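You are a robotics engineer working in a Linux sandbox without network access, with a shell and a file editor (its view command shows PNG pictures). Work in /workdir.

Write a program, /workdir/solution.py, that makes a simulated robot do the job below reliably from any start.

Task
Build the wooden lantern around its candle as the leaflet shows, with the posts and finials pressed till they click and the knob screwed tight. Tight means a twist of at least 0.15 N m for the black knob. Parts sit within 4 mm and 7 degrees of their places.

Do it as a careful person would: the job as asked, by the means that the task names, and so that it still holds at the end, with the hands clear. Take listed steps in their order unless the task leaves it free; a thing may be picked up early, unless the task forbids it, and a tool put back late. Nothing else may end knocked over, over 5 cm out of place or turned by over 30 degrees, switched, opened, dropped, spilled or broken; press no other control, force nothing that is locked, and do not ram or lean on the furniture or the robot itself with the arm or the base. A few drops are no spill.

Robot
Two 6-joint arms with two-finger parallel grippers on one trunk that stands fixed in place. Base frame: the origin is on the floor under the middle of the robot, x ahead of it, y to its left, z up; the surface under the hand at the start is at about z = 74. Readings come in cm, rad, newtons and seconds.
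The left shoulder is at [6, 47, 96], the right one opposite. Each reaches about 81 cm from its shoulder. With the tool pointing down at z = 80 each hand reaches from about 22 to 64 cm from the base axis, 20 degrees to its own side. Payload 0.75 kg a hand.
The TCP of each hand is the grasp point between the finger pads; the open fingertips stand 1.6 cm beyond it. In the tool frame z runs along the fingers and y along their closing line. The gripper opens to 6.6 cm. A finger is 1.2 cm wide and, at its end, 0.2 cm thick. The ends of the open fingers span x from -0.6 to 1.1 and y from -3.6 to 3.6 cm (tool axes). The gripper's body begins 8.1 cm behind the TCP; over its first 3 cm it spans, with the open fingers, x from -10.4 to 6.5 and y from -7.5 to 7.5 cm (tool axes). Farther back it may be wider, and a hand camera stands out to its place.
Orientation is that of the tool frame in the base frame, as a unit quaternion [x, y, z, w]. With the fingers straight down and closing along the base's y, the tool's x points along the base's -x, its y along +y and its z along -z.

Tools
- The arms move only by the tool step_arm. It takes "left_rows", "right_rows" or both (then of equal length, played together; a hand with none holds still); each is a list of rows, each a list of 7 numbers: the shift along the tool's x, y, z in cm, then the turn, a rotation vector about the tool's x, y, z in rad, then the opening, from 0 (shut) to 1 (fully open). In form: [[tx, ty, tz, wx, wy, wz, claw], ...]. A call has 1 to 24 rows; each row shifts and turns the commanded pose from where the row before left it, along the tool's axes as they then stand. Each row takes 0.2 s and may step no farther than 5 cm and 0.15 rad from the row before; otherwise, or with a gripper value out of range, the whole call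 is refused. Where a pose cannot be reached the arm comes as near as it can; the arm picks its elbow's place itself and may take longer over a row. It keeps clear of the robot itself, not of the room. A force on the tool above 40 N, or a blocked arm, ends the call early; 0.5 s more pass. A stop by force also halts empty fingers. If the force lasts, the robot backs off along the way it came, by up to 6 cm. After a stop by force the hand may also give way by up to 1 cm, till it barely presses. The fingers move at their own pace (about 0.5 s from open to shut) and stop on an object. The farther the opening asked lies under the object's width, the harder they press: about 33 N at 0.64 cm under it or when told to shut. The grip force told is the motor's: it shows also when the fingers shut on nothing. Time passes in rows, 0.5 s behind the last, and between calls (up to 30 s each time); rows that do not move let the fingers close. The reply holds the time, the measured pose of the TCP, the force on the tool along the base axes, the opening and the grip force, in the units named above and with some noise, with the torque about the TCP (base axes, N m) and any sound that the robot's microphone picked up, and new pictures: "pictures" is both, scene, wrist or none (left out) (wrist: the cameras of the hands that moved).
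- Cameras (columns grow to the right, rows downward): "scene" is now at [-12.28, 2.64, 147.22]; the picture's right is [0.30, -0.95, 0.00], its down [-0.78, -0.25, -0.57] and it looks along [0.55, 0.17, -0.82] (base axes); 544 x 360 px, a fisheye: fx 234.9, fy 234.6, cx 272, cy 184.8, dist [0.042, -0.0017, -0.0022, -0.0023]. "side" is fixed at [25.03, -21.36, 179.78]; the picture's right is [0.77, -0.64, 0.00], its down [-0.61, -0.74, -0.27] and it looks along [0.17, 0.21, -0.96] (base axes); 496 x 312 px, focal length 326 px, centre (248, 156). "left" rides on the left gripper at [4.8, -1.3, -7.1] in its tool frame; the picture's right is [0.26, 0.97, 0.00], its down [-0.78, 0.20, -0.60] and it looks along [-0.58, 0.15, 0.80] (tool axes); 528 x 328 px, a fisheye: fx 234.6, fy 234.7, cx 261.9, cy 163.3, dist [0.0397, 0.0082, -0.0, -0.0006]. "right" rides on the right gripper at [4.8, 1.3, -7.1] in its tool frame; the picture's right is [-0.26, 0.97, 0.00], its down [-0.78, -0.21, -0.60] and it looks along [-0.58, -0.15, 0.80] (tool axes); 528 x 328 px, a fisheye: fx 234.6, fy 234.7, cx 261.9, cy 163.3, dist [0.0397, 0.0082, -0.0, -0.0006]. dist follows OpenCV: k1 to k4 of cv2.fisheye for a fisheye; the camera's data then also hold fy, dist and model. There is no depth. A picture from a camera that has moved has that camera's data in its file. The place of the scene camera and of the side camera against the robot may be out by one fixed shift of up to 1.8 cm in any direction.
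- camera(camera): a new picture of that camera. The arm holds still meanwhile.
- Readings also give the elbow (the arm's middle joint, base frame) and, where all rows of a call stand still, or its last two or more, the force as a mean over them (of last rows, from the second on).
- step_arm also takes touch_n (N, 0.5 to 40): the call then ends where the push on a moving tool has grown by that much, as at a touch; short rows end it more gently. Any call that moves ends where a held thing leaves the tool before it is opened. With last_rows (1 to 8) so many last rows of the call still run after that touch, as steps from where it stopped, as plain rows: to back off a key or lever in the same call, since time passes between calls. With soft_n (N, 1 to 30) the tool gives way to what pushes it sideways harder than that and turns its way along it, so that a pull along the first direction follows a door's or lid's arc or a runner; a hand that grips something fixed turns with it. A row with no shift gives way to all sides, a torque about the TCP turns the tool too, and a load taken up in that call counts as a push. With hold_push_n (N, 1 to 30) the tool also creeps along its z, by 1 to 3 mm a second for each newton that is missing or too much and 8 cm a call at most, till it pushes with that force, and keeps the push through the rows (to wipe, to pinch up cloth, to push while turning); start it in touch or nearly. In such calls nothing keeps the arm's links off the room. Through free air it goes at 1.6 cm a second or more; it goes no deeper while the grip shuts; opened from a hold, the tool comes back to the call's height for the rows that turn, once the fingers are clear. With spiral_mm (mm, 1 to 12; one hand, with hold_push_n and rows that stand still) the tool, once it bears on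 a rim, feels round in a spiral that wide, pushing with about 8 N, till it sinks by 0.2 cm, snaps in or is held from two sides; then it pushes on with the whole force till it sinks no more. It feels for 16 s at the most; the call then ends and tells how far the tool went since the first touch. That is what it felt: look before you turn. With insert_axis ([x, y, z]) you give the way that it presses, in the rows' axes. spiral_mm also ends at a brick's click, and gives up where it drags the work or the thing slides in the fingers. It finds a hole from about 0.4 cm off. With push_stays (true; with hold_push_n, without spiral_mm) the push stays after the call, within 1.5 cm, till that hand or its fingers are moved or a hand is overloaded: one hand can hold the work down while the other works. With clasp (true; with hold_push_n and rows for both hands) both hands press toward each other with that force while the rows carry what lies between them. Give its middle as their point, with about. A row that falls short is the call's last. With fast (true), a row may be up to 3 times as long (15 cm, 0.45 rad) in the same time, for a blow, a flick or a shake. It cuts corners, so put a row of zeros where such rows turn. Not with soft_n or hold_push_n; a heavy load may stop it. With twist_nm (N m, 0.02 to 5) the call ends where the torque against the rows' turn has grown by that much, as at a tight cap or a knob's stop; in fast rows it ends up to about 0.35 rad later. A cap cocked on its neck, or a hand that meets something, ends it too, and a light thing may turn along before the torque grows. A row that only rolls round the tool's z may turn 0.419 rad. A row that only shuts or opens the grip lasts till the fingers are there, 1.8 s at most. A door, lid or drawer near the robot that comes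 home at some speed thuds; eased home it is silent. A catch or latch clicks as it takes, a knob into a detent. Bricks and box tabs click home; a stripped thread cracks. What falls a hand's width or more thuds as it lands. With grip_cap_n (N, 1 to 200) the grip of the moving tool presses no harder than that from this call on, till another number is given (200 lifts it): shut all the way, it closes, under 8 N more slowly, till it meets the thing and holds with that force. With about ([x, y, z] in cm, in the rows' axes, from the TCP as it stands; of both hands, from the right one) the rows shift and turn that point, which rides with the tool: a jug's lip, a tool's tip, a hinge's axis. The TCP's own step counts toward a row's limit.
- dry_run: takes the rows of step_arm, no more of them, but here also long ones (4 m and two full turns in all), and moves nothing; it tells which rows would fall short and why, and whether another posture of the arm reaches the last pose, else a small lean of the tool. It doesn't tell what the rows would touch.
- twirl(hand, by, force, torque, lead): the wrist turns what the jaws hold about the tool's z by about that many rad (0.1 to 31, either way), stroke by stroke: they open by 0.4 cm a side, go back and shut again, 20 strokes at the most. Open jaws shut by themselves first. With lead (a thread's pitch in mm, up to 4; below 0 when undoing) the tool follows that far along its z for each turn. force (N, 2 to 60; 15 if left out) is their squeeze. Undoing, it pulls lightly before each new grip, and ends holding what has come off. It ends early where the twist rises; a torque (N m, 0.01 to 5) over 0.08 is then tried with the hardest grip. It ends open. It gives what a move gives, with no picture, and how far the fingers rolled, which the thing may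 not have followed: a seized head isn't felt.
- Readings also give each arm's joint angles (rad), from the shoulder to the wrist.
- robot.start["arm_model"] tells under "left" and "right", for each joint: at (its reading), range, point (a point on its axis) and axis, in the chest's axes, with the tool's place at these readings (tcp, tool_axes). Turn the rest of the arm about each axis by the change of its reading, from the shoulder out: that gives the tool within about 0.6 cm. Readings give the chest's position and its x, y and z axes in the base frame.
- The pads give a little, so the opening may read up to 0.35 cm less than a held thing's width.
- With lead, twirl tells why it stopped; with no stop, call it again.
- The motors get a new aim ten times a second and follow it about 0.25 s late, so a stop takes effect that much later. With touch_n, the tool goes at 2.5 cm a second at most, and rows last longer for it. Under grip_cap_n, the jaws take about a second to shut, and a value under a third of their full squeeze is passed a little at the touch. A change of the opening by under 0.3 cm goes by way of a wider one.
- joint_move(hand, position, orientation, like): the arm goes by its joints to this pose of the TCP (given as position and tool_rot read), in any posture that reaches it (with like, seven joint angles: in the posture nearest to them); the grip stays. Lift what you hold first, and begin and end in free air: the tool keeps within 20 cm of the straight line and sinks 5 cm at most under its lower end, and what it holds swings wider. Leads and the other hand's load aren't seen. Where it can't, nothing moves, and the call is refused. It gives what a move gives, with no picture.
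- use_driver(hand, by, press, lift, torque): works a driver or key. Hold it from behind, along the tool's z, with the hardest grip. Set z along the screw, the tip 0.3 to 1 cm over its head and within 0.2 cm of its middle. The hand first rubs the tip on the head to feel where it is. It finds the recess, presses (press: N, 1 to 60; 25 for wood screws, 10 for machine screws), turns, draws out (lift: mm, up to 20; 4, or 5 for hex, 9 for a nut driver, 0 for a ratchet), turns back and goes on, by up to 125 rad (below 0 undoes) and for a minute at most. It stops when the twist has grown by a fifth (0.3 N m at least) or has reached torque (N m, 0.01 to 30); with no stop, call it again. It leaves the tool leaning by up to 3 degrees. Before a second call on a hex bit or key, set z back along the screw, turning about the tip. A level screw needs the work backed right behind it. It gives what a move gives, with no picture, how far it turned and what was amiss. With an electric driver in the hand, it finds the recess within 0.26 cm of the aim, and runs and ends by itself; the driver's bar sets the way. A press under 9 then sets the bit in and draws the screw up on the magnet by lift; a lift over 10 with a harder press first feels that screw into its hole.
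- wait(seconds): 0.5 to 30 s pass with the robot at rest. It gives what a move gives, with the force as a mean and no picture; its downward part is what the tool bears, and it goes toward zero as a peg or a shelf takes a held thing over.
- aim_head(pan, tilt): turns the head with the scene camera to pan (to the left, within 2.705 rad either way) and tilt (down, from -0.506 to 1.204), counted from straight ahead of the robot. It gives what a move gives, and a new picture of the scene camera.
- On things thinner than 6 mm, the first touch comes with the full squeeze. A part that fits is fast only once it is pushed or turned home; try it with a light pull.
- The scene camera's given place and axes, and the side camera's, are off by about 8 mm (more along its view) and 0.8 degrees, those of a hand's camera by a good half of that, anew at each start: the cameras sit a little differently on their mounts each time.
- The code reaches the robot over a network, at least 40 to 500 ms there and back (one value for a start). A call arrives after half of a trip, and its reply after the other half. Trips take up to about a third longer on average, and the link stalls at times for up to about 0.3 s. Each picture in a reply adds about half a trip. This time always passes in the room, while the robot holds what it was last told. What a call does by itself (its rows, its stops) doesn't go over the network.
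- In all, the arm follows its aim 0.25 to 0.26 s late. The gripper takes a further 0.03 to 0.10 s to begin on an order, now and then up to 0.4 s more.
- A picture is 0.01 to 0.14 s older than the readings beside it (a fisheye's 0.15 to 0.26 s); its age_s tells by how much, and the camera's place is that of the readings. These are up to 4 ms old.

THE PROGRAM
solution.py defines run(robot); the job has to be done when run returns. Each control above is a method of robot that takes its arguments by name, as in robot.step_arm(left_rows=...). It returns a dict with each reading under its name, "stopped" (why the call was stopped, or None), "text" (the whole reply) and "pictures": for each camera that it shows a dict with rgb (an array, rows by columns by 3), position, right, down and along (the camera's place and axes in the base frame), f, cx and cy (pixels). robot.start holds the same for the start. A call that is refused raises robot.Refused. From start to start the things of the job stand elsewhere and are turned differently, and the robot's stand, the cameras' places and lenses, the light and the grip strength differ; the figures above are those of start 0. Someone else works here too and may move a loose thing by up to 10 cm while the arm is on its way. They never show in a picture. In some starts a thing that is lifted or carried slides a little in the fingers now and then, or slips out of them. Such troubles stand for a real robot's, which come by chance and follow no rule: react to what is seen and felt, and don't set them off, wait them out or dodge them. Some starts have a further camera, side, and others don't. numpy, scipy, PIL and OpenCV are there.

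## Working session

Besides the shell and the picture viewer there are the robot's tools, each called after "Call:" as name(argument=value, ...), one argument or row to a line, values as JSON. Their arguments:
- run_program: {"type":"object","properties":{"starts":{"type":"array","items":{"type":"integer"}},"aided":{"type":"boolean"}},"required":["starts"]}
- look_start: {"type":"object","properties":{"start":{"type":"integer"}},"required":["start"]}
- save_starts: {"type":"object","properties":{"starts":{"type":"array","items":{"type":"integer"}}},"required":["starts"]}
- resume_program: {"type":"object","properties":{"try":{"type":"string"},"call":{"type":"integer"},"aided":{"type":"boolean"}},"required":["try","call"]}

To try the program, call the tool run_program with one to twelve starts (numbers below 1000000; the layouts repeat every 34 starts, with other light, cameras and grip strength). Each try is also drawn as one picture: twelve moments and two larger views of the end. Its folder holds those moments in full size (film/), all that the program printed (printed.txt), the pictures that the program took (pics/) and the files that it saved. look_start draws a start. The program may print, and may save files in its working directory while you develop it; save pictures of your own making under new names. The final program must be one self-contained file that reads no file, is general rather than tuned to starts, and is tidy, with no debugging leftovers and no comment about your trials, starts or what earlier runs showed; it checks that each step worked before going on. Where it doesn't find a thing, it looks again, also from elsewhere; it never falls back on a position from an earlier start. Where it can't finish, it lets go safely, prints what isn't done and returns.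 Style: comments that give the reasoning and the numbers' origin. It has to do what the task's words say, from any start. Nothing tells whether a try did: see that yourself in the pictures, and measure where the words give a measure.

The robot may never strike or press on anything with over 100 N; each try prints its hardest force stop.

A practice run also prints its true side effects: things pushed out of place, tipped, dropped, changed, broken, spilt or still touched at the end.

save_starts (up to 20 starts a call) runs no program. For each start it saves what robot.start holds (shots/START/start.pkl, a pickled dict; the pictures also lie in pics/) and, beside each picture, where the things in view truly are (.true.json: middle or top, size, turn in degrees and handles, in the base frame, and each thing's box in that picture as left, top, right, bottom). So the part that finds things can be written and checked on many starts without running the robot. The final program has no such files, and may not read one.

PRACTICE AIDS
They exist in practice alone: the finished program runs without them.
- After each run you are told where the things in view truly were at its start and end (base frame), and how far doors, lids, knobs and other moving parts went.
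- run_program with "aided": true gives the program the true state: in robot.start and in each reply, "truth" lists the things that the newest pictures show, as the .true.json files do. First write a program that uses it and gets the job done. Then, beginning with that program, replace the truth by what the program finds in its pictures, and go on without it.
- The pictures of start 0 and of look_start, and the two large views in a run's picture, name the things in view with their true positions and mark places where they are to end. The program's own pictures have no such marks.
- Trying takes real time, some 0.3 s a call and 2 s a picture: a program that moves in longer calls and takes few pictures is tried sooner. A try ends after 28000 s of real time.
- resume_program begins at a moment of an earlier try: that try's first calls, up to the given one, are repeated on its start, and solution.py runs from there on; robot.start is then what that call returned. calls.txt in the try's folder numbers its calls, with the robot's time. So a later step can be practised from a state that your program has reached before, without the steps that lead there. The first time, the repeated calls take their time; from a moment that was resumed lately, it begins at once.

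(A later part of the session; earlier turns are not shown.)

View /workdir/v/s0_scene.png

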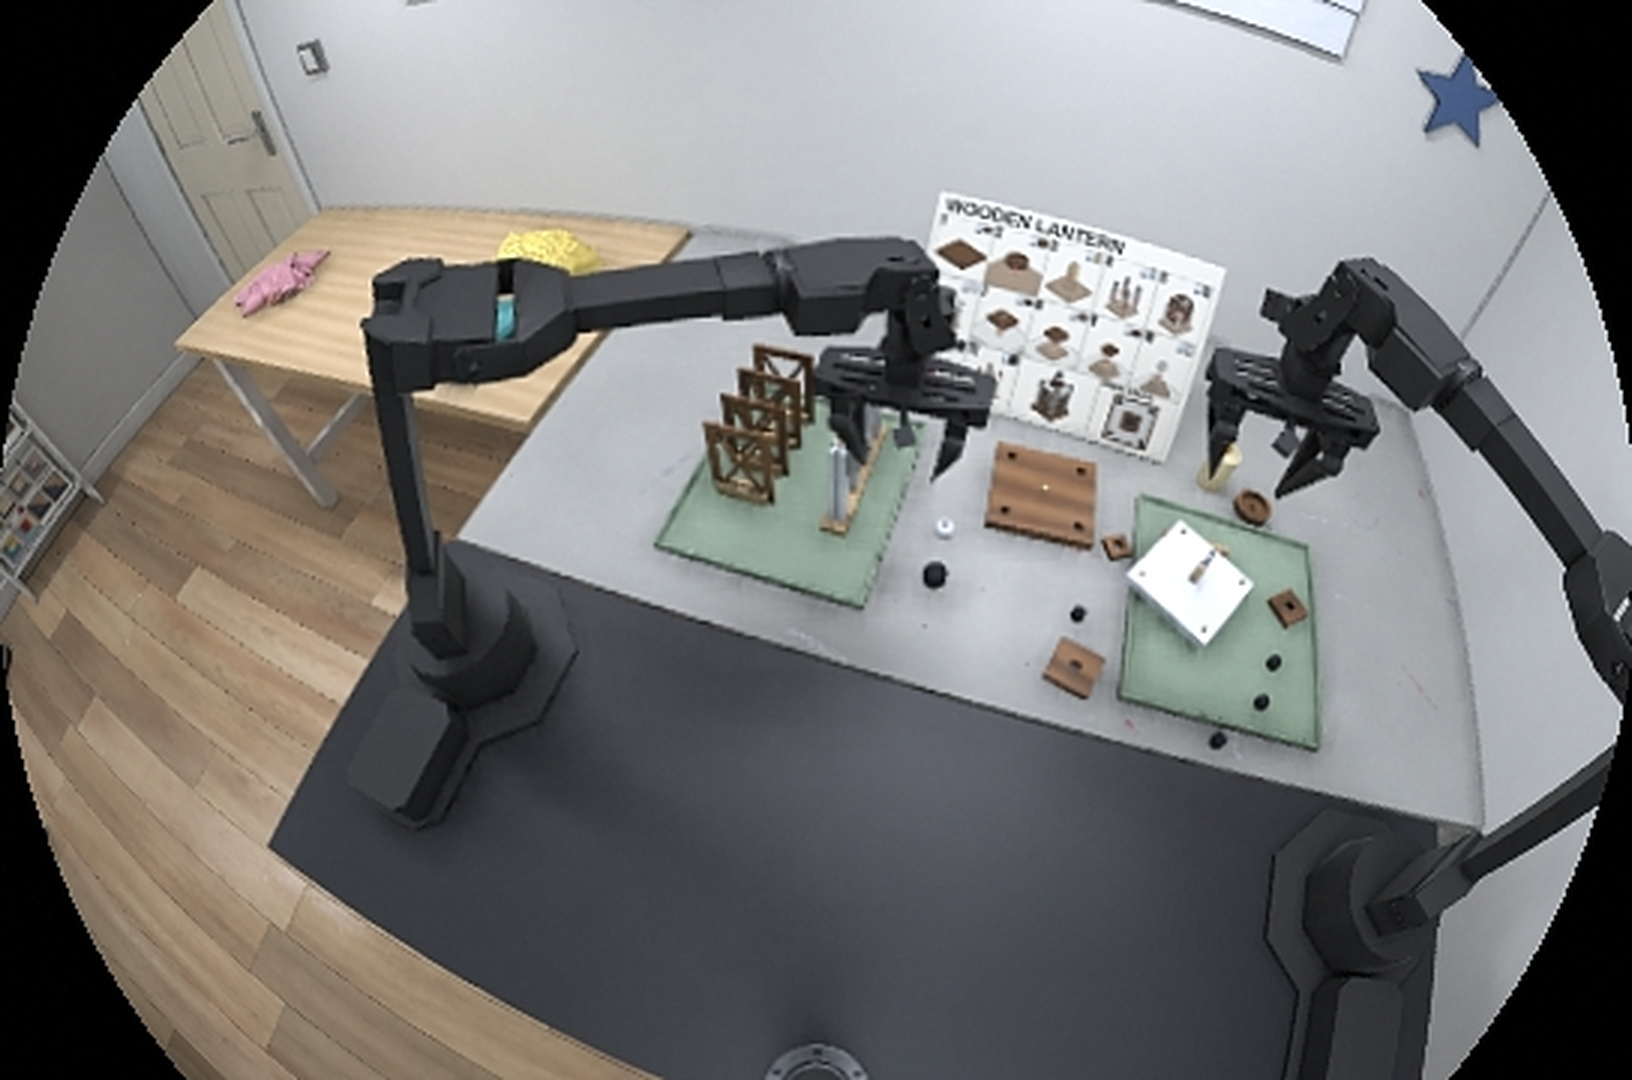

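View /workdir/v/s0_side.png

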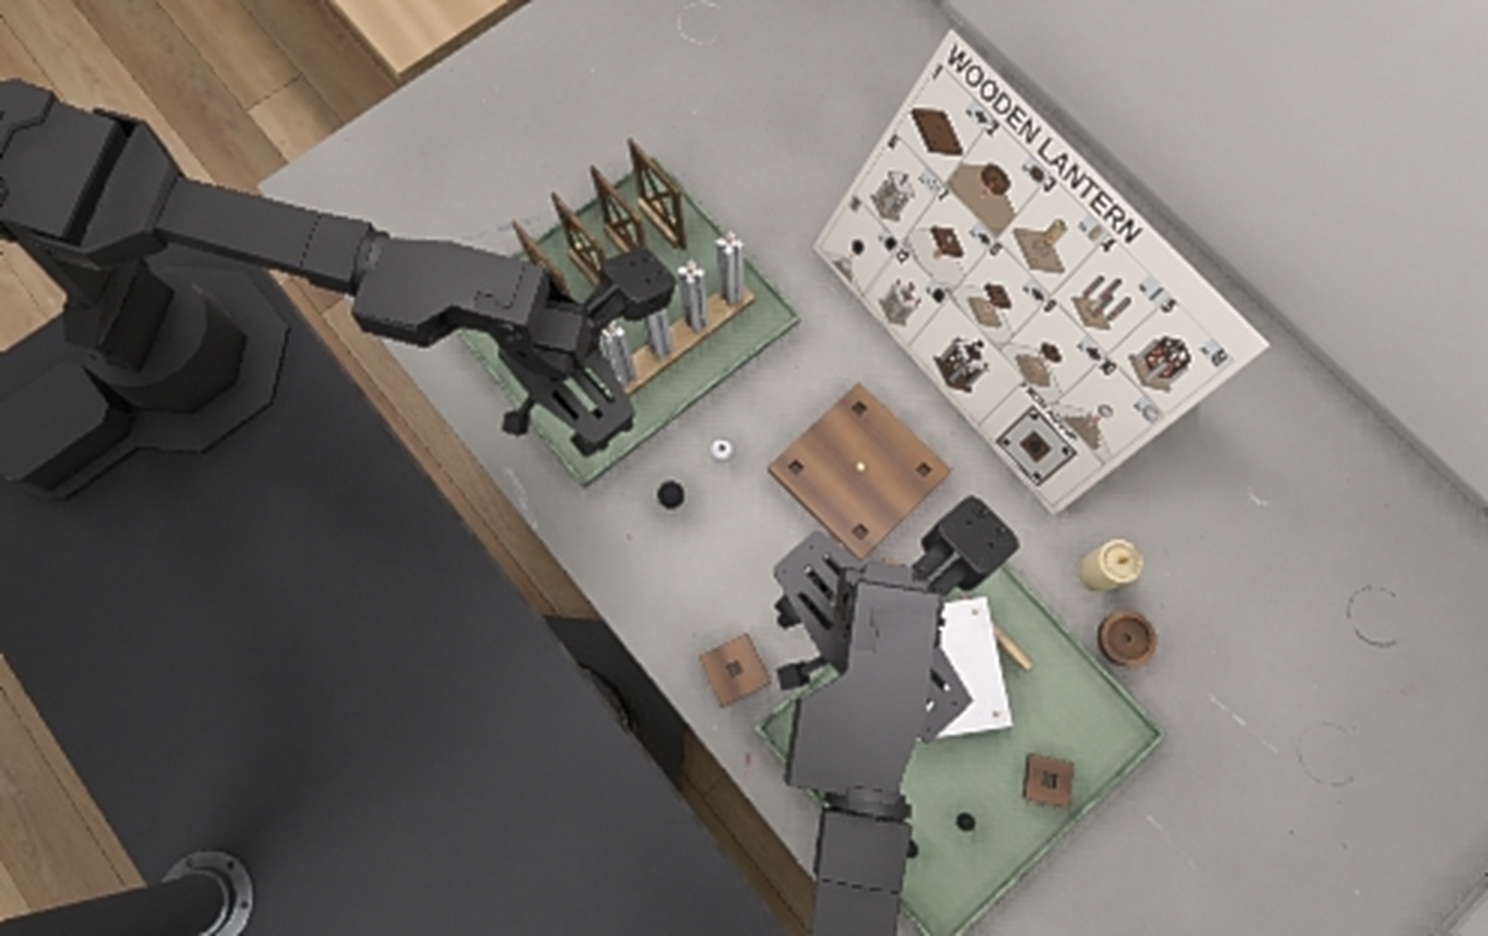

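View /workdir/v/s0_left.png

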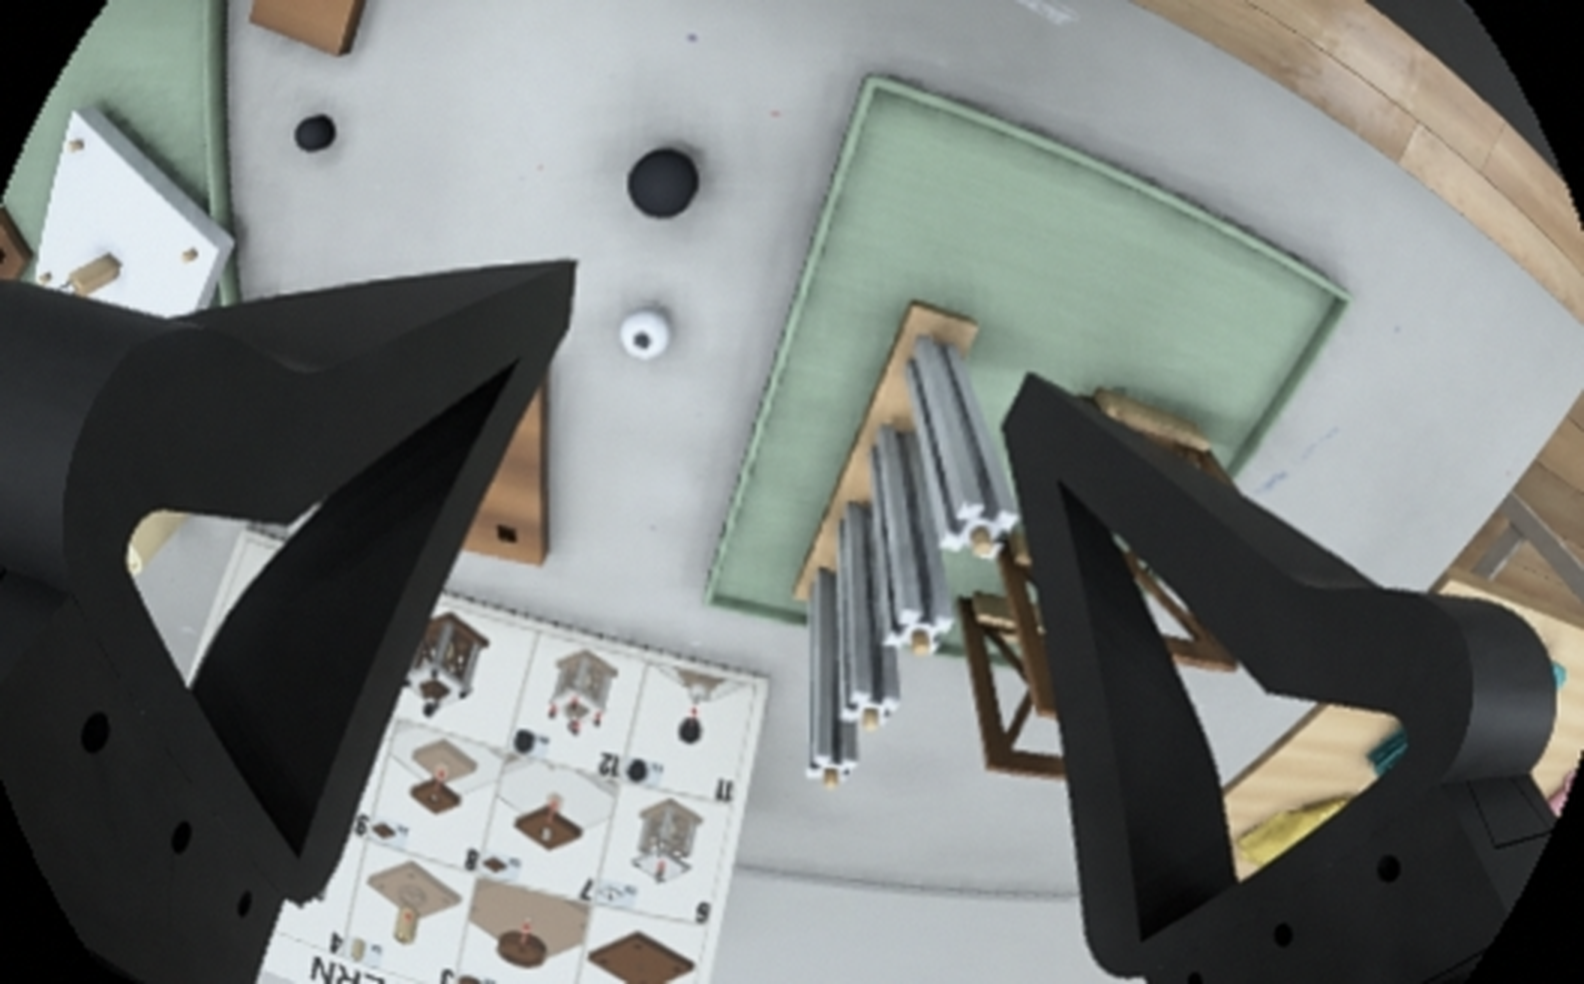

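View /workdir/v/s0_right.png

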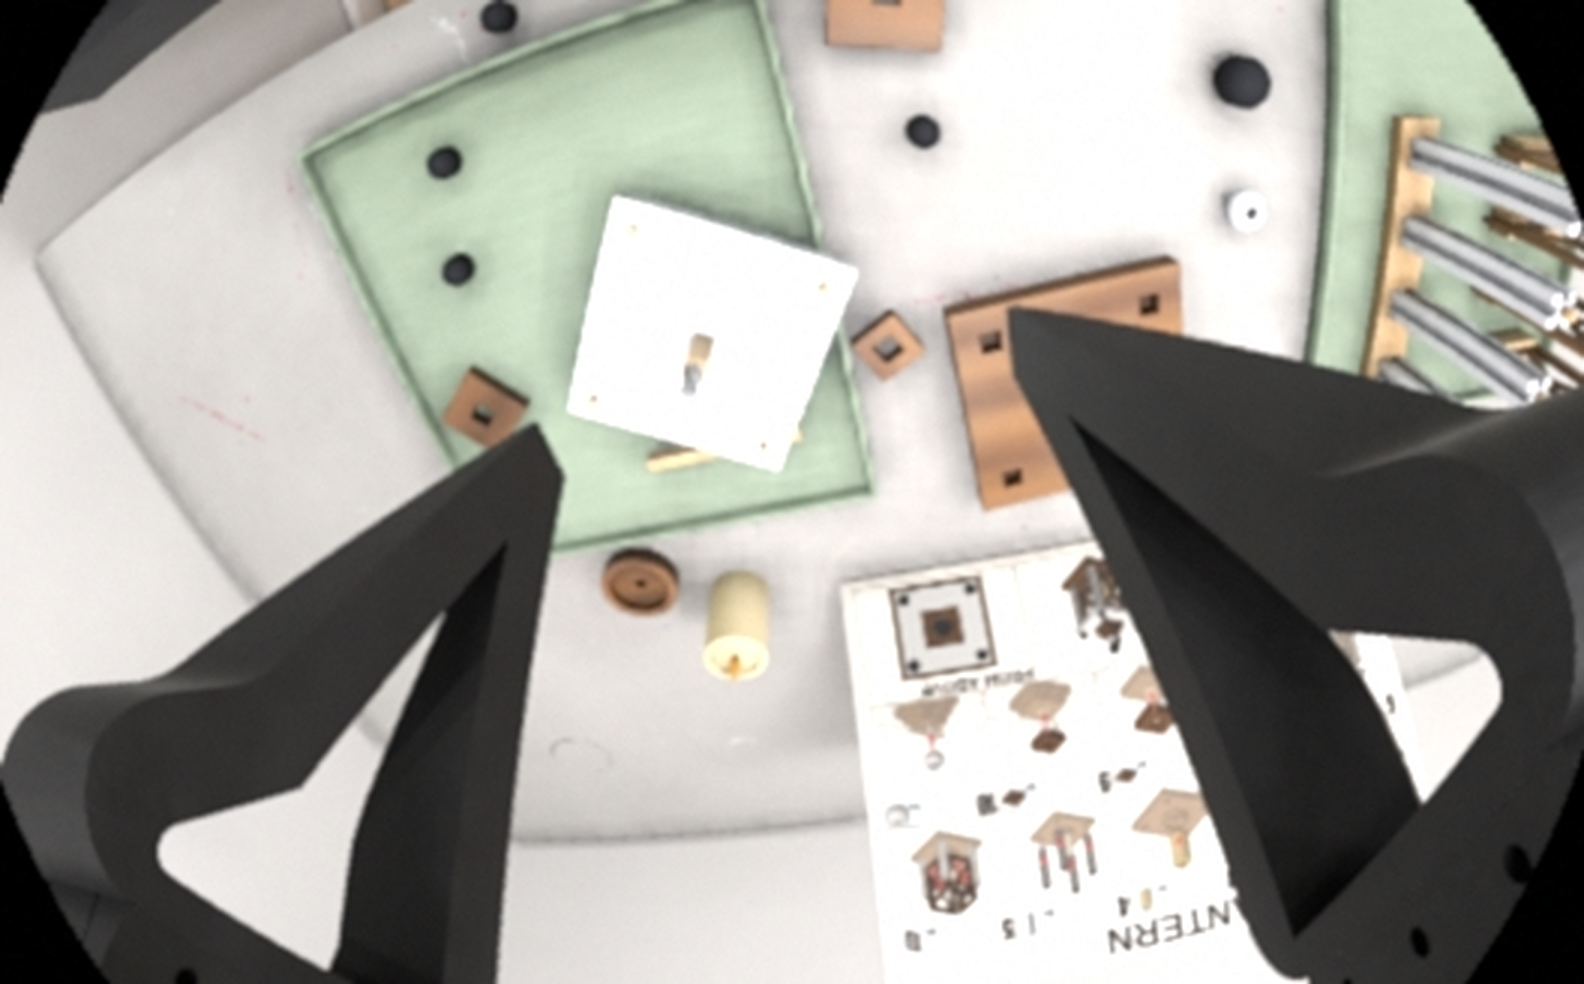

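```bash
cd /workdir; cat > tools.py <<'E'
import json,pickle,glob,numpy as np
from PIL import Image, ImageDraw
def truth(s):
    T=[]
    for f in sorted(glob.glob(f'shots/{s}/pics/*.true.json')):
        for t in json.load(open(f))['things']:
            if not any(u['name']==t['name'] and u['centre']==t['centre'] for u in T): T.append(t)
    return T
def start(s): return pickle.load(open(f'shots/{s}/start.pkl','rb'))
def sheet(ims,cols,out,scale=1,labels=None):
    ims=[Image.fromarray(i) if isinstance(i,np.ndarray) else i for i in ims]
    ims=[i.resize((int(i.width*scale),int(i.height*scale)),Image.LANCZOS) for i in ims]
    w=max(i.width for i in ims);h=max(i.height for i in ims)
    S=Image.new('RGB',(w*cols,h*((len(ims)+cols-1)//cols)))
    d=ImageDraw.Draw(S)
    for k,i in enumerate(ims):
        S.paste(i,(k%cols*w,k//cols*h))
        if labels: d.text((k%cols*w+3,k//cols*h+3),str(labels[k]),fill=(255,0,0))
    S.save(out)
E
python3 -c "
from tools import *
for s in range(34):
    T=truth(s); st=start(s)
    print(s,'side' in st['pictures'],st['chest position'],st['left_position'],st['right_position'],np.round(st['pictures']['scene']['position'],0))
    out=[]
    for n,a in [('lantern base','base'),('candle dish','dish'),('battery candle','cand'),('roof plate','roof'),('large roof block','L'),('medium roof block','M'),('small roof block','S'),('white bead','bead'),('corner post','post'),('cross panel','pan')]:
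        ts=[t for t in T if t['name']==n]
        if ts: t=ts[0]; out.append(f\"{a}({t['centre'][0]:.0f},{t['centre'][1]:.0f},{t['foot_top_z'][0]};{t['yaw']:.0f})\"+(f'x{len(ts)}' if len(ts)>1 else ''))
    print('   ',' '.join(out), set(t['name'] for t in T)-{'lantern base','candle dish','battery candle','roof plate','large roof block','medium roof block','small roof block','white bead','corner post','cross panel'})
sz={}
for s in range(34):
    for t in truth(s): sz.setdefault(t['name'],set()).add(tuple(t['size']))
print(sz)
ims=[start(s)['pictures']['scene']['rgb'][40:280,130:520] for s in range(34)]
sheet(ims[:16],4,'v/a.png',1.25,range(16))
sheet(ims[16:],4,'v/b.png',1.25,range(16,34))
"
```

```text
0 True [0.01, -0.01, 96.01] [33.49, 11.04, 98.46] [36.0, -21.13, 105.91] [-12.   3. 147.]
    base(54,-7,74.0;-86) dish(64,-39,74.0;-91) cand(67,-32,74.0;-176) roof(46,-28,75.5;-32) L(30,-15,74.0;75) M(47,-44,74.5;-52) S(49,-18,74.0;28) bead(44,5,74.0;149) post(41,18,74.5;-91)x4 pan(41,31,74.5;-91)x4 set()
1 True [0.0, -0.01, 96.0] [32.84, 29.67, 102.73] [34.67, -5.89, 98.84] [-13.   1. 146.]
    base(62,10,74.0;137) dish(46,-20,74.5;94) cand(72,-32,74.0;27) roof(65,-14,75.5;-26) L(45,12,74.0;48) M(52,-9,74.5;-81) S(59,-37,74.0;-99) bead(53,27,74.5;-150) post(52,31,74.5;-85)x4 pan(51,44,74.5;-85)x4 set()
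2 True [-0.01, -0.01, 96.01] [32.66, 13.37, 98.63] [32.92, -12.66, 103.33] [-12.  -4. 148.]
    base(54,-1,74.0;23) dish(36,-37,74.5;-161) cand(39,-30,74.5;-95) roof(54,-28,75.7;94) L(39,-20,74.5;14) M(35,-48,74.0;176) S(48,-52,74.0;-83) bead(32,12,74.0;45) post(47,23,74.5;-85)x4 pan(46,36,74.5;-85)x4 set()
3 True [-0.0, -0.02, 96.0] [33.81, 70.44, 107.0] [32.06, -14.71, 103.82] [-11.  -0. 148.]
    base(54,3,74.0;-54) dish(61,-51,74.0;-48) cand(67,-29,74.0;-83) roof(39,-43,75.2;-173) S(38,-27,74.5;174) bead(47,50,74.0;-102) post(44,22,74.5;-90)x4 pan(44,34,74.5;-90)x4 {'small finial', 'black knob'}
4 True [0.01, 0.0, 95.99] [34.05, 69.89, 102.49] [26.86, -10.46, 107.0] [-14.   1. 145.]
    base(58,-11,74.0;-50) dish(66,-48,74.5;-21) cand(57,-56,74.0;81) roof(64,-33,75.5;28) L(42,-5,74.0;110) M(40,-61,74.0;-5) S(44,-13,74.0;39) bead(40,28,74.5;34) post(49,9,74.5;-91)x4 pan(49,22,74.5;-91)x4 set()
5 True [-0.0, 0.0, 96.0] [34.5, 23.5, 98.92] [34.08, -8.85, 100.99] [-14.  -0. 145.]
    base(55,1,74.0;11) dish(48,-35,74.5;93) cand(57,-34,74.5;-153) roof(53,-19,75.5;-178) L(29,-4,74.0;148) M(42,-3,74.0;-158) S(34,-39,74.5;25) bead(32,43,74.5;-122) post(38,24,74.5;-93)x4 pan(38,37,74.5;-93)x4 set()
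6 True [0.0, -0.01, 96.01] [32.4, 71.71, 98.72] [26.56, -11.27, 106.84] [-11.  -2. 148.]
    base(48,-8,74.0;-20) dish(48,-44,74.5;-34) cand(50,-53,74.0;-121) roof(60,-26,75.6;-91) L(47,-26,74.5;55) M(33,-13,74.0;-138) S(70,-48,74.0;-40) bead(42,41,74.0;13) post(46,15,74.5;-87)x4 pan(45,28,74.5;-87)x4 set()
7 True [0.01, 0.03, 96.01] [32.55, 13.52, 100.8] [31.47, -16.03, 108.1] [-12.   0. 147.]
    base(59,-3,74.0;100) dish(38,-31,74.5;135) cand(69,-36,74.0;180) roof(52,-25,75.7;-17) L(32,-5,74.0;-152) M(69,-47,74.0;-122) S(45,-46,74.5;-147) bead(34,3,74.0;-127) post(47,15,74.5;-91)x4 pan(47,28,74.5;-91)x4 set()
8 True [-0.0, 0.0, 96.0] [37.13, 28.27, 99.61] [35.14, -1.99, 95.45] [-11.   1. 148.]
    base(50,10,74.0;99) dish(68,-26,74.0;-72) cand(60,-7,74.0;-152) roof(42,-31,74.5;-93) L(32,-7,74.0;90) M(37,-29,74.5;-69) S(55,-46,74.0;84) bead(42,34,74.5;-6) post(39,28,74.5;-86)x4 pan(38,41,74.5;-86)x4 set()
9 True [-0.0, -0.0, 95.99] [24.57, 77.57, 99.91] [35.06, -3.42, 101.3] [-13.   3. 146.]
    base(62,11,74.0;-81) dish(43,-28,74.5;164) cand(56,-9,74.5;-27) roof(54,-29,74.5;97) L(46,7,74.0;126) M(39,16,74.0;173) S(49,-10,74.5;4) bead(46,50,74.5;9) post(52,34,74.5;-86)x4 pan(51,47,74.5;-86)x4 set()
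10 True [0.0, -0.01, 96.01] [33.7, 10.37, 99.4] [25.89, -12.76, 108.06] [-12.   2. 147.]
    base(50,-5,74.0;-180) dish(35,-54,74.0;108) cand(41,-18,74.0;-174) roof(56,-24,75.5;-93) L(41,-29,74.5;-176) M(32,-13,74.0;93) S(59,-55,74.0;-88) bead(54,12,74.0;-124) post(45,21,74.5;-96)x4 pan(46,34,74.5;-96)x4 set()
11 True [0.0, 0.02, 96.0] [37.88, 17.43, 99.17] [31.37, -16.18, 105.42] [-11.  -0. 149.]
    base(42,-4,74.0;-174) dish(40,-29,74.5;87) cand(33,-49,74.0;-76) roof(59,-47,74.0;-103) L(46,-38,74.5;163) M(57,-11,74.0;93) S(56,-32,74.5;-49) bead(52,44,74.0;101) post(40,21,74.5;-90)x4 pan(40,34,74.5;-90)x4 set()
12 True [0.0, -0.01, 96.01] [40.87, 28.88, 98.85] [34.22, -8.33, 102.52] [ -9.  -1. 151.]
    base(52,10,74.0;-169) dish(57,-8,74.0;97) cand(49,-31,74.5;0) roof(61,-24,75.5;180) L(34,2,74.0;166) M(36,-6,74.0;-80) S(30,-26,74.0;-29) bead(40,12,74.0;-135) post(47,30,74.5;-90)x4 pan(47,43,74.5;-90)x4 set()
13 True [0.01, 0.01, 96.0] [32.08, 14.75, 102.57] [30.18, -18.34, 107.61] [-10.   0. 149.]
    base(51,-2,74.0;-89) dish(54,-39,74.5;-6) cand(38,-15,74.0;125) roof(41,-30,75.7;16) L(38,-26,74.5;-90) M(62,-56,74.0;-25) S(38,-3,74.0;104) bead(32,3,74.0;-78) post(39,16,74.5;-90)x4 pan(39,30,74.5;-90)x4 set()
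14 True [-0.0, 0.03, 95.99] [32.27, 14.4, 99.6] [27.02, -10.12, 107.78] [-13.   2. 147.]
    base(55,-1,74.0;-96) dish(40,-50,74.0;19) cand(39,-29,74.5;154) roof(55,-25,75.5;-82) L(62,-50,74.0;101) M(41,-10,74.0;114) S(32,-25,74.5;163) bead(26,25,74.0;-131) post(42,20,74.5;-87)x4 pan(42,33,74.5;-87)x4 set()
15 True [0.01, -0.0, 96.0] [33.09, 71.15, 104.47] [26.32, -11.91, 107.16] [-12.  -5. 148.]
    base(56,-7,74.0;88) dish(45,-57,74.0;137) cand(78,-48,74.0;-73) roof(48,-36,74.5;-174) L(38,-0,74.0;-150) M(36,-47,74.5;-84) S(57,-41,74.5;-40) bead(37,34,74.5;-92) post(44,16,74.5;-98)x4 pan(46,29,74.5;-98)x4 set()
16 True [0.01, 0.01, 96.01] [46.23, 32.62, 101.53] [28.25, -5.85, 105.64] [-13.  -1. 146.]
    base(40,4,74.0;93) dish(56,-44,74.0;144) cand(33,-41,74.0;-80) roof(54,-16,75.7;-147) L(62,6,74.0;48) M(40,-32,74.5;89) S(46,-34,74.5;-173) bead(31,39,74.0;104) post(44,26,74.5;-90)x4 pan(44,40,74.5;-90)x4 set()
17 True [-0.0, 0.0, 96.01] [28.79, 75.0, 97.41] [34.15, -8.66, 101.82] [-12.   2. 147.]
    base(59,7,74.0;-109) dish(64,-45,74.0;-165) cand(36,-22,74.5;66) roof(38,2,74.0;141) L(43,-16,74.5;-90) M(48,-30,74.5;50) S(30,-11,74.0;-16) bead(38,15,74.0;170) post(44,26,74.5;-90)x4 pan(44,40,74.5;-90)x4 set()
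18 True [0.0, 0.01, 96.0] [36.42, 20.44, 104.45] [34.45, -7.47, 97.72] [-11.  -0. 148.]
    base(55,2,74.0;-9) dish(35,-12,74.0;-59) cand(54,-40,74.5;32) roof(40,-51,74.0;174) L(65,-32,74.0;14) M(48,-12,74.0;-171) S(51,-21,74.5;7) bead(35,21,74.5;93) post(38,22,74.5;-85)x4 pan(37,35,74.5;-85)x4 set()
19 True [-0.0, 0.01, 95.98] [35.76, 21.6, 99.6] [27.45, -8.89, 106.42] [-13.   2. 146.]
    base(55,-4,74.0;16) dish(51,-56,74.0;100) cand(74,-30,74.0;107) roof(50,-30,74.5;18) L(35,-15,74.0;160) M(42,1,74.0;-48) S(54,-46,74.5;-179) bead(52,22,74.5;162) post(46,16,74.5;-87)x4 pan(45,29,74.5;-87)x4 set()
20 True [-0.0, -0.0, 96.0] [32.75, 13.23, 100.66] [32.79, -13.05, 102.74] [-10.   0. 150.]
    base(56,-8,74.0;-100) dish(33,-58,74.0;5) cand(57,-53,74.5;-177) roof(51,-35,75.5;151) L(42,-20,74.0;-94) M(33,-9,74.0;31) S(60,-23,74.0;95) bead(41,1,74.0;-22) post(44,15,74.5;-98)x4 pan(46,28,74.5;-98)x4 set()
21 True [0.02, 0.0, 96.0] [31.85, 15.29, 105.89] [32.23, -14.35, 99.85] [-14.   2. 146.]
    base(47,3,74.0;-1) dish(45,-38,74.5;-177) cand(41,-48,74.0;-121) roof(51,-20,75.7;-86) L(32,-20,74.5;-79) M(36,-35,74.5;25) S(35,-11,74.0;-150) bead(50,31,74.5;100) post(41,25,74.5;-81)x4 pan(39,38,74.5;-81)x4 set()
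22 True [-0.01, 0.0, 96.01] [46.13, 36.11, 98.55] [35.02, -3.74, 95.53] [-11.   2. 149.]
    base(50,11,74.0;-98) dish(56,-2,74.0;-89) cand(71,-20,74.0;-83) roof(39,-7,75.3;-83) M(35,2,74.0;-163) S(50,-30,74.5;-3) bead(58,39,74.5;-84) post(46,34,74.5;-89)x4 pan(46,47,74.5;-89)x4 {'black knob'}
23 True [0.01, -0.01, 95.99] [31.23, 16.7, 106.03] [32.73, -13.05, 100.35] [-11.   1. 148.]
    base(59,8,74.0;-165) dish(51,-31,74.5;83) cand(70,-45,74.0;-118) roof(59,-9,74.0;-92) L(44,-19,74.5;-79) M(33,-5,74.0;-31) S(30,-40,74.0;-154) bead(41,5,74.0;156) post(43,32,74.5;-101)x4 pan(46,45,74.5;-101)x4 set()
24 True [-0.0, 0.01, 96.0] [26.51, 11.55, 107.29] [27.44, -8.93, 107.94] [-12.  -1. 148.]
    base(59,4,74.0;-95) dish(54,-31,74.5;-178) cand(71,-44,74.0;2) roof(66,-28,75.0;170) L(44,-34,74.5;179) M(43,-25,74.5;-90) bead(41,16,74.0;-115) post(44,26,74.5;-90)x4 pan(44,40,74.5;-90)x4 {'black knob'}
25 True [0.01, -0.01, 95.99] [36.44, 20.45, 104.36] [33.14, -12.0, 101.1] [-10.  -5. 151.]
    base(59,-3,74.0;-92) dish(63,-57,74.0;-99) cand(59,-44,74.5;25) roof(55,-30,75.7;-27) L(39,-11,74.0;-139) M(49,-20,74.0;-54) S(40,-42,74.5;-179) bead(48,0,74.0;-149) post(45,16,74.5;-96)x4 pan(47,28,74.5;-96)x4 set()
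26 True [-0.01, -0.0, 95.99] [33.2, 11.85, 100.62] [35.14, -22.53, 102.7] [-11.  -4. 149.]
    base(51,-8,74.0;-112) dish(48,-49,74.5;-76) cand(55,-48,74.5;-90) roof(54,-33,75.7;156) L(35,-14,74.0;-84) M(42,-37,74.5;-114) S(63,-42,74.0;102) bead(34,35,74.0;29) post(39,12,74.5;-90)x4 pan(39,24,74.5;-90)x4 set()
27 True [0.01, 0.0, 95.99] [34.82, 23.09, 104.43] [28.33, -5.42, 105.79] [-10.   2. 151.]
    base(47,8,74.0;-176) dish(50,-29,74.5;38) cand(45,-44,74.0;-94) roof(54,-15,75.7;6) L(33,-4,74.0;63) M(43,-18,74.5;68) S(30,-27,74.0;170) bead(64,36,74.5;102) post(46,27,74.5;-80)x4 pan(44,40,74.5;-80)x4 set()
28 True [-0.0, 0.03, 95.99] [29.66, 19.26, 109.45] [27.62, -8.4, 107.06] [-10.  -0. 150.]
    base(63,13,74.0;-95) dish(56,-39,74.0;31) cand(60,-29,74.5;46) roof(56,-8,75.5;-21) L(48,-11,74.5;-90) M(44,-20,74.5;34) S(49,-30,74.5;-144) bead(42,46,74.5;-173) post(49,34,74.5;-95)x4 pan(50,46,74.5;-95)x4 set()
29 True [-0.01, 0.01, 95.99] [41.47, 31.02, 102.41] [34.66, -6.23, 97.69] [-11.  -2. 148.]
    base(51,6,74.0;105) dish(37,-29,74.5;82) cand(76,-22,74.0;-65) roof(57,-13,75.5;-96) L(35,10,74.0;20) M(34,2,74.0;110) S(75,-31,74.0;-4) bead(37,18,74.0;-155) post(46,30,74.5;-87)x4 pan(46,42,74.5;-87)x4 set()
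30 True [0.01, -0.02, 96.0] [36.66, 20.03, 101.99] [27.86, -7.24, 104.58] [-10.  -2. 151.]
    base(49,-5,74.0;-141) dish(56,-56,74.0;91) cand(64,-44,74.0;-116) roof(42,-30,74.5;-177) L(31,-8,74.0;-119) M(40,-40,74.5;83) S(53,-25,74.5;-88) bead(30,14,74.5;125) post(39,19,74.5;-86)x4 pan(38,32,74.5;-86)x4 set()
31 True [0.0, -0.0, 95.98] [32.2, 14.52, 101.36] [39.11, -22.46, 103.78] [-10.  -4. 152.]
    base(57,-3,74.0;-155) dish(49,-43,74.5;-159) cand(58,-42,74.5;110) roof(60,-30,75.7;-90) L(40,-12,74.0;7) M(75,-44,74.0;-66) S(60,-57,74.0;-78) bead(66,43,74.0;51) post(50,16,74.5;-90)x4 pan(50,29,74.5;-90)x4 set()
32 True [-0.01, -0.0, 96.01] [32.03, 14.93, 106.01] [33.98, -9.23, 99.48] [-14.  -1. 146.]
    base(49,-1,74.0;91) dish(43,-38,74.5;-64) cand(47,-51,74.0;81) roof(48,-23,75.7;101) L(32,0,74.0;-33) M(33,-32,74.5;-40) S(56,-21,74.5;55) bead(65,27,74.0;150) post(40,22,74.5;-89)x4 pan(40,35,74.5;-89)x4 set()
33 True [0.01, 0.0, 96.02] [34.5, 23.61, 107.54] [33.5, -10.89, 100.43] [-11.   2. 148.]
    base(53,4,74.0;11) dish(70,-38,74.0;35) cand(62,-31,74.0;143) roof(45,-22,75.5;36) L(29,-11,74.0;105) M(31,8,74.0;7) S(44,-52,74.0;143) bead(41,18,74.5;-105) post(39,23,74.5;-90)x4 pan(39,36,74.5;-90)x4 set()
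{'lantern base': {(14.5, 14.5, 2.7)}, 'candle dish': {(5.8, 5.8, 1.5)}, 'battery candle': {(4.4, 4.4, 8.9)}, 'cross panel': {(8.6, 0.5, 12.8)}, 'roof plate': {(13.2, 13.2, 7.8)}, 'large roof block': {(5.8, 5.8, 1.2)}, 'medium roof block': {(4.5, 4.5, 1.2)}, 'small roof block': {(3.2, 3.2, 1.2)}, 'white bead': {(2.5, 2.3, 1.8)}, 'corner post': {(2.0, 2.0, 15.0)}, 'black knob': {(3.0, 2.9, 3.1)}, 'small finial': {(1.8, 1.7, 1.8)}}
```

View /workdir/v/a.png

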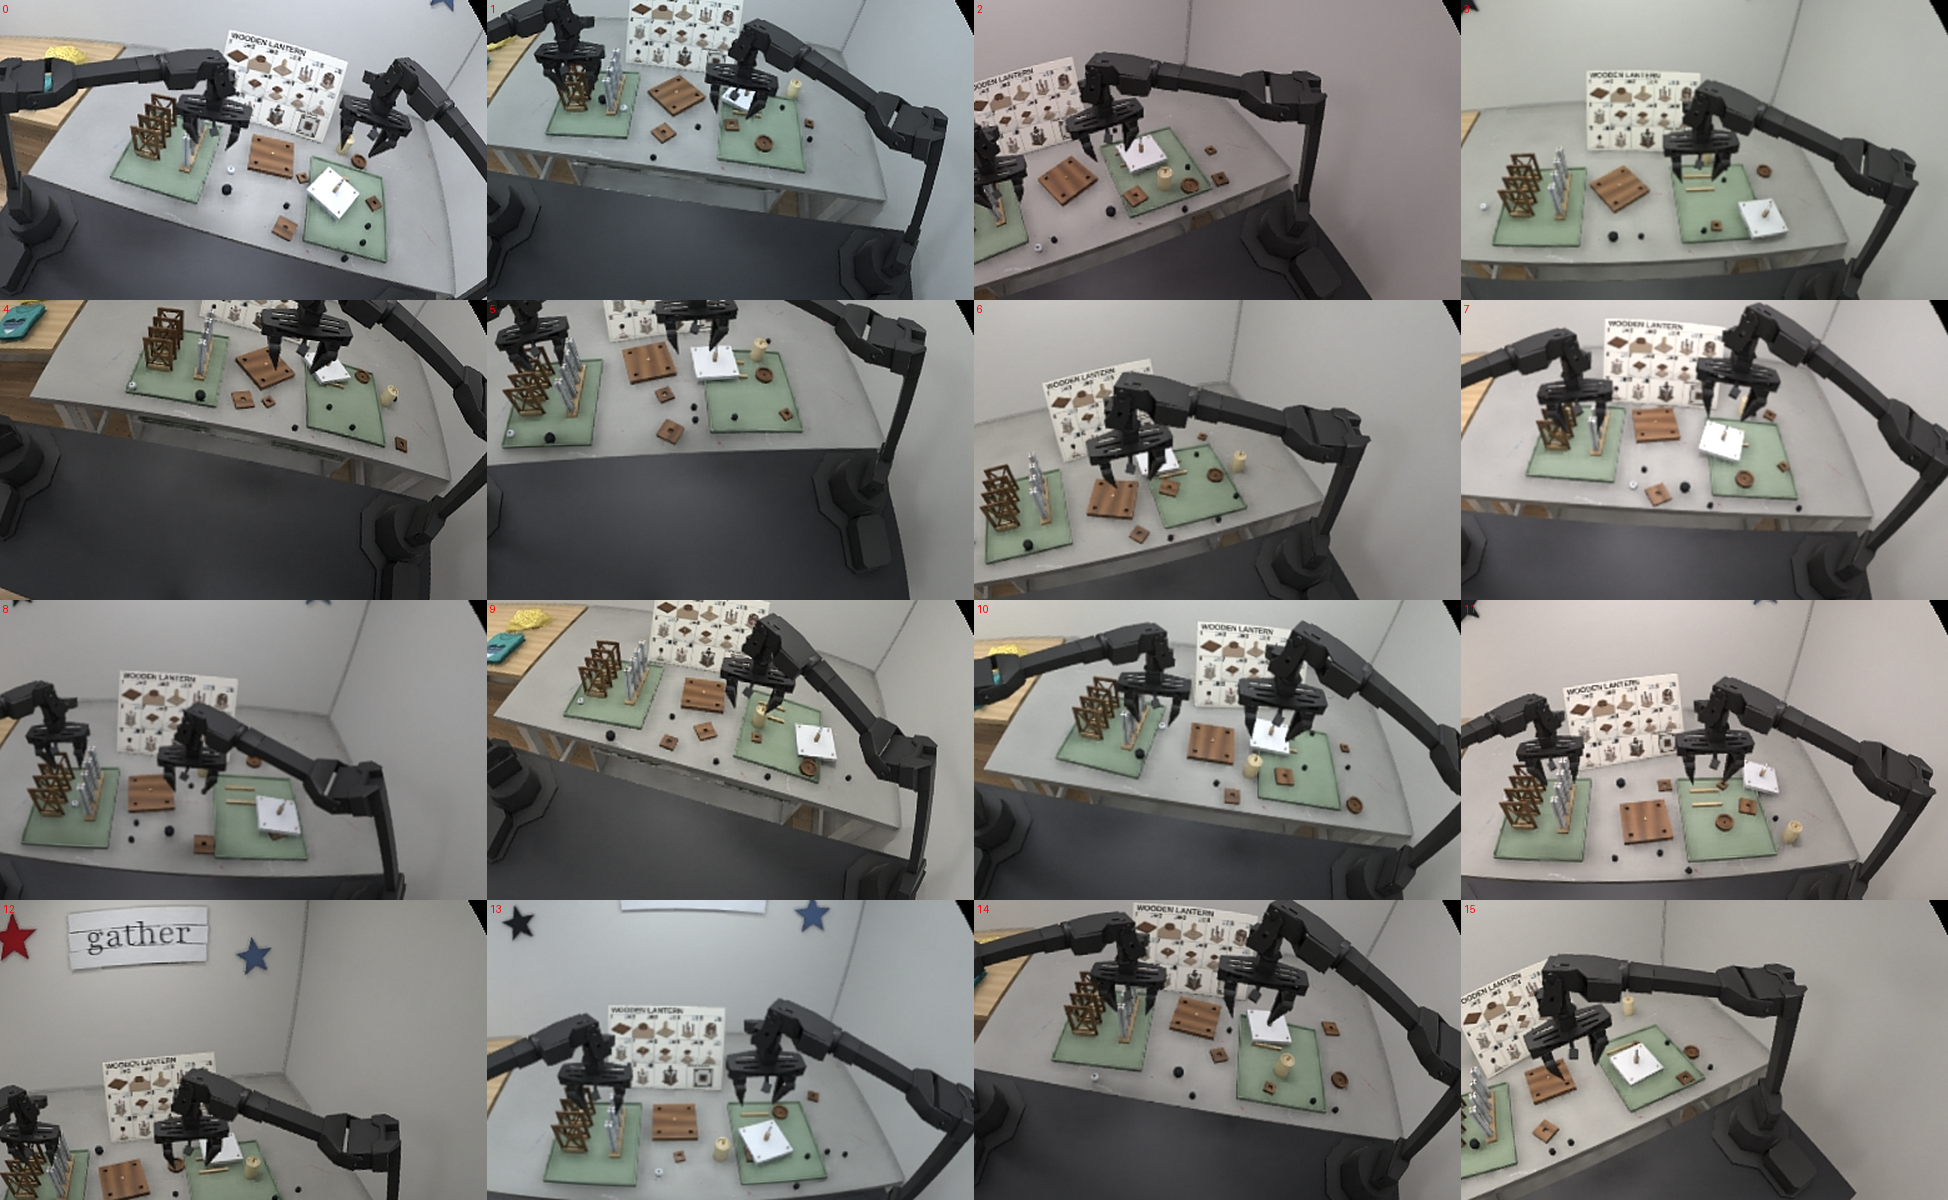

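```bash
cd /workdir; cat >> tools.py <<'E'
import cv2
def cam_R(p): return np.array([p['right'],p['down'],p['along']],float).T
def ray(p,uv):
    uv=np.atleast_2d(np.array(uv,float))
    x=(uv[:,0]-p['cx'])/p['f']; y=(uv[:,1]-p['cy'])/p.get('fy',p['f'])
    if p.get('model')=='fisheye':
        td=np.hypot(x,y)+1e-12; k=p['dist']; t=td.copy()
        for _ in range(8):
            t2=t*t; t-= (t*(1+t2*(k[0]+t2*(k[1]+t2*(k[2]+t2*k[3]))))-td)/(1+t2*(3*k[0]+t2*(5*k[1]+t2*(7*k[2]+t2*9*k[3]))))
        d=np.c_[x/td*np.sin(t),y/td*np.sin(t),np.cos(t)]
    else:
        d=np.c_[x,y,np.ones_like(x)]; d/=np.linalg.norm(d,axis=1)[:,None]
    return d@cam_R(p).T
def proj(p,X):
    X=np.atleast_2d(X); c=(X-np.array(p['position']))@cam_R(p)
    if p.get('model')=='fisheye':
        r=np.hypot(c[:,0],c[:,1])+1e-12; t=np.arctan2(r,c[:,2]); k=p['dist']; t2=t*t
        s=t*(1+t2*(k[0]+t2*(k[1]+t2*(k[2]+t2*k[3]))))/r
    else: s=1/c[:,2]
    return np.c_[p['cx']+p['f']*c[:,0]*s,p['cy']+p.get('fy',p['f'])*c[:,1]*s]
def tri(obs):
    A=np.zeros((3,3));b=np.zeros(3)
    for p,uv in obs:
        d=ray(p,uv)[0]; M=np.eye(3)-np.outer(d,d); A+=M; b+=M@np.array(p['position'])
    return np.linalg.solve(A,b)
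def onplane(p,uv,z):
    d=ray(p,uv); o=np.array(p['position']); return o+d*((z-o[2])/d[:,2])[:,None]
E
python3 -c "
from tools import *
P=start(0)['pictures']
for a,b in [((945,192),(952,30)),((1226,268),(1268,343)),((1165,463),(1055,513))]:
    print(tri([(P['scene'],np.array(a)/3),(P['side'],np.array(b)/3)]))
print(onplane(P['side'],np.array([[815,246],[1055,513],[585,485],[797,319],[1160,735],[757,730],[260,186],[948,5],[800,900]])/3,74))
for s in (3,22,24):
  print([t for t in truth(s) if t['name'] in('black knob','small finial')])
print([ (s,[ (t['tilt'],t['foot_top_z']) for t in truth(s) if t['name']=='roof plate']) for s in range(34)])
print([(s,t['name'],t['tilt']) for s in range(34) for t in truth(s) if t['tilt']>0 and t['name']!='roof plate'])
"; python3 -c "import numba" ; python3 -c "import torch"; python3 -c "import sklearn"; python3 -c "import mujoco"; python3 -c "import matplotlib"; which gcc g++ cc clang; lscpu | head -30
```

```text
[ 79.65767673  13.96965728 104.25073194]
[ 78.97290997 -25.56537926 103.56776201]
[ 65.39014949 -25.21160769  77.60022451]
[[ 68.52535393  17.66319951  74.        ]
 [ 67.47945798 -24.28676043  74.        ]
 [ 29.27479788  11.61290989  74.        ]
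 [ 60.65867365  11.79780974  74.        ]
 [ 59.13122541 -48.26239024  74.        ]
 [ 27.09005127 -21.004662    74.        ]
 [ 21.55118449  67.28193489  74.        ]
 [104.59162281  32.96033514  74.        ]
 [ 19.86637338 -36.33844135  74.        ]]
[{'name': 'black knob', 'centre': [35.2, 4.6, 75.5], 'size': [3.0, 2.9, 3.1], 'yaw': 58.0, 'tilt': 0, 'foot_top_z': [74.0, 77.1], 'box': [3, 11, 24, 36]}, {'name': 'small finial', 'centre': [56.6, -33.9, 75.4], 'size': [1.8, 1.7, 1.8], 'yaw': 25.0, 'tilt': 0, 'foot_top_z': [74.5, 76.3]}]
[{'name': 'black knob', 'centre': [65.4, 18.8, 75.5], 'size': [3.0, 2.9, 3.1], 'yaw': 49.0, 'tilt': 0, 'foot_top_z': [74.0, 77.1]}]
[{'name': 'black knob', 'centre': [33.6, 15.6, 75.5], 'size': [3.0, 2.9, 3.1], 'yaw': -151.0, 'tilt': 0, 'foot_top_z': [74.0, 77.1], 'box': [246, 87, 263, 105]}]
[(0, [(1, [75.5, 83.6])]), (1, [(1, [75.5, 83.6])]), (2, [(0, [75.7, 83.5])]), (3, [(3, [75.2, 83.8])]), (4, [(1, [75.5, 83.6])]), (5, [(1, [75.5, 83.6])]), (6, [(1, [75.6, 83.6])]), (7, [(0, [75.7, 83.5])]), (8, [(6, [74.5, 84.3])]), (9, [(7, [74.5, 83.9])]), (10, [(1, [75.5, 83.7])]), (11, [(9, [74.0, 84.0])]), (12, [(1, [75.5, 83.6])]), (13, [(0, [75.7, 83.5])]), (14, [(1, [75.5, 83.6])]), (15, [(6, [74.5, 83.8])]), (16, [(0, [75.7, 83.5])]), (17, [(0, [74.0, 81.8])]), (18, [(9, [74.0, 84.0])]), (19, [(7, [74.5, 84.3])]), (20, [(1, [75.5, 83.6])]), (21, [(0, [75.7, 83.5])]), (22, [(3, [75.3, 83.8])]), (23, [(11, [74.0, 84.4])]), (24, [(4, [75.0, 83.8])]), (25, [(0, [75.7, 83.5])]), (26, [(0, [75.7, 83.5])]), (27, [(0, [75.7, 83.5])]), (28, [(1, [75.5, 83.6])]), (29, [(1, [75.5, 83.6])]), (30, [(0, [74.5, 82.3])]), (31, [(0, [75.7, 83.5])]), (32, [(0, [75.7, 83.5])]), (33, [(1, [75.5, 83.6])])]
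[]Traceback (most recent call last):
  File "<string>", line 1, in <module>
    import numba
ModuleNotFoundError: No module named 'numba'
Traceback (most recent call last):
  File "<string>", line 1, in <module>
    import torch
ModuleNotFoundError: No module named 'torch'
Traceback (most recent call last):
  File "<string>", line 1, in <module>
    import sklearn
ModuleNotFoundError: No module named 'sklearn'
Traceback (most recent call last):
  File "<string>", line 1, in <module>
    import matplotlib
ModuleNotFoundError: No module named 'matplotlib'
which: no gcc in (/usr/local/sbin:/usr/local/bin:/usr/sbin:/usr/bin:/sbin:/bin)
which: no g++ in (/usr/local/sbin:/usr/local/bin:/usr/sbin:/usr/bin:/sbin:/bin)
which: no cc in (/usr/local/sbin:/usr/local/bin:/usr/sbin:/usr/bin:/sbin:/bin)
which: no clang in (/usr/local/sbin:/usr/local/bin:/usr/sbin:/usr/bin:/sbin:/bin)
bash: lscpu: command not found
```

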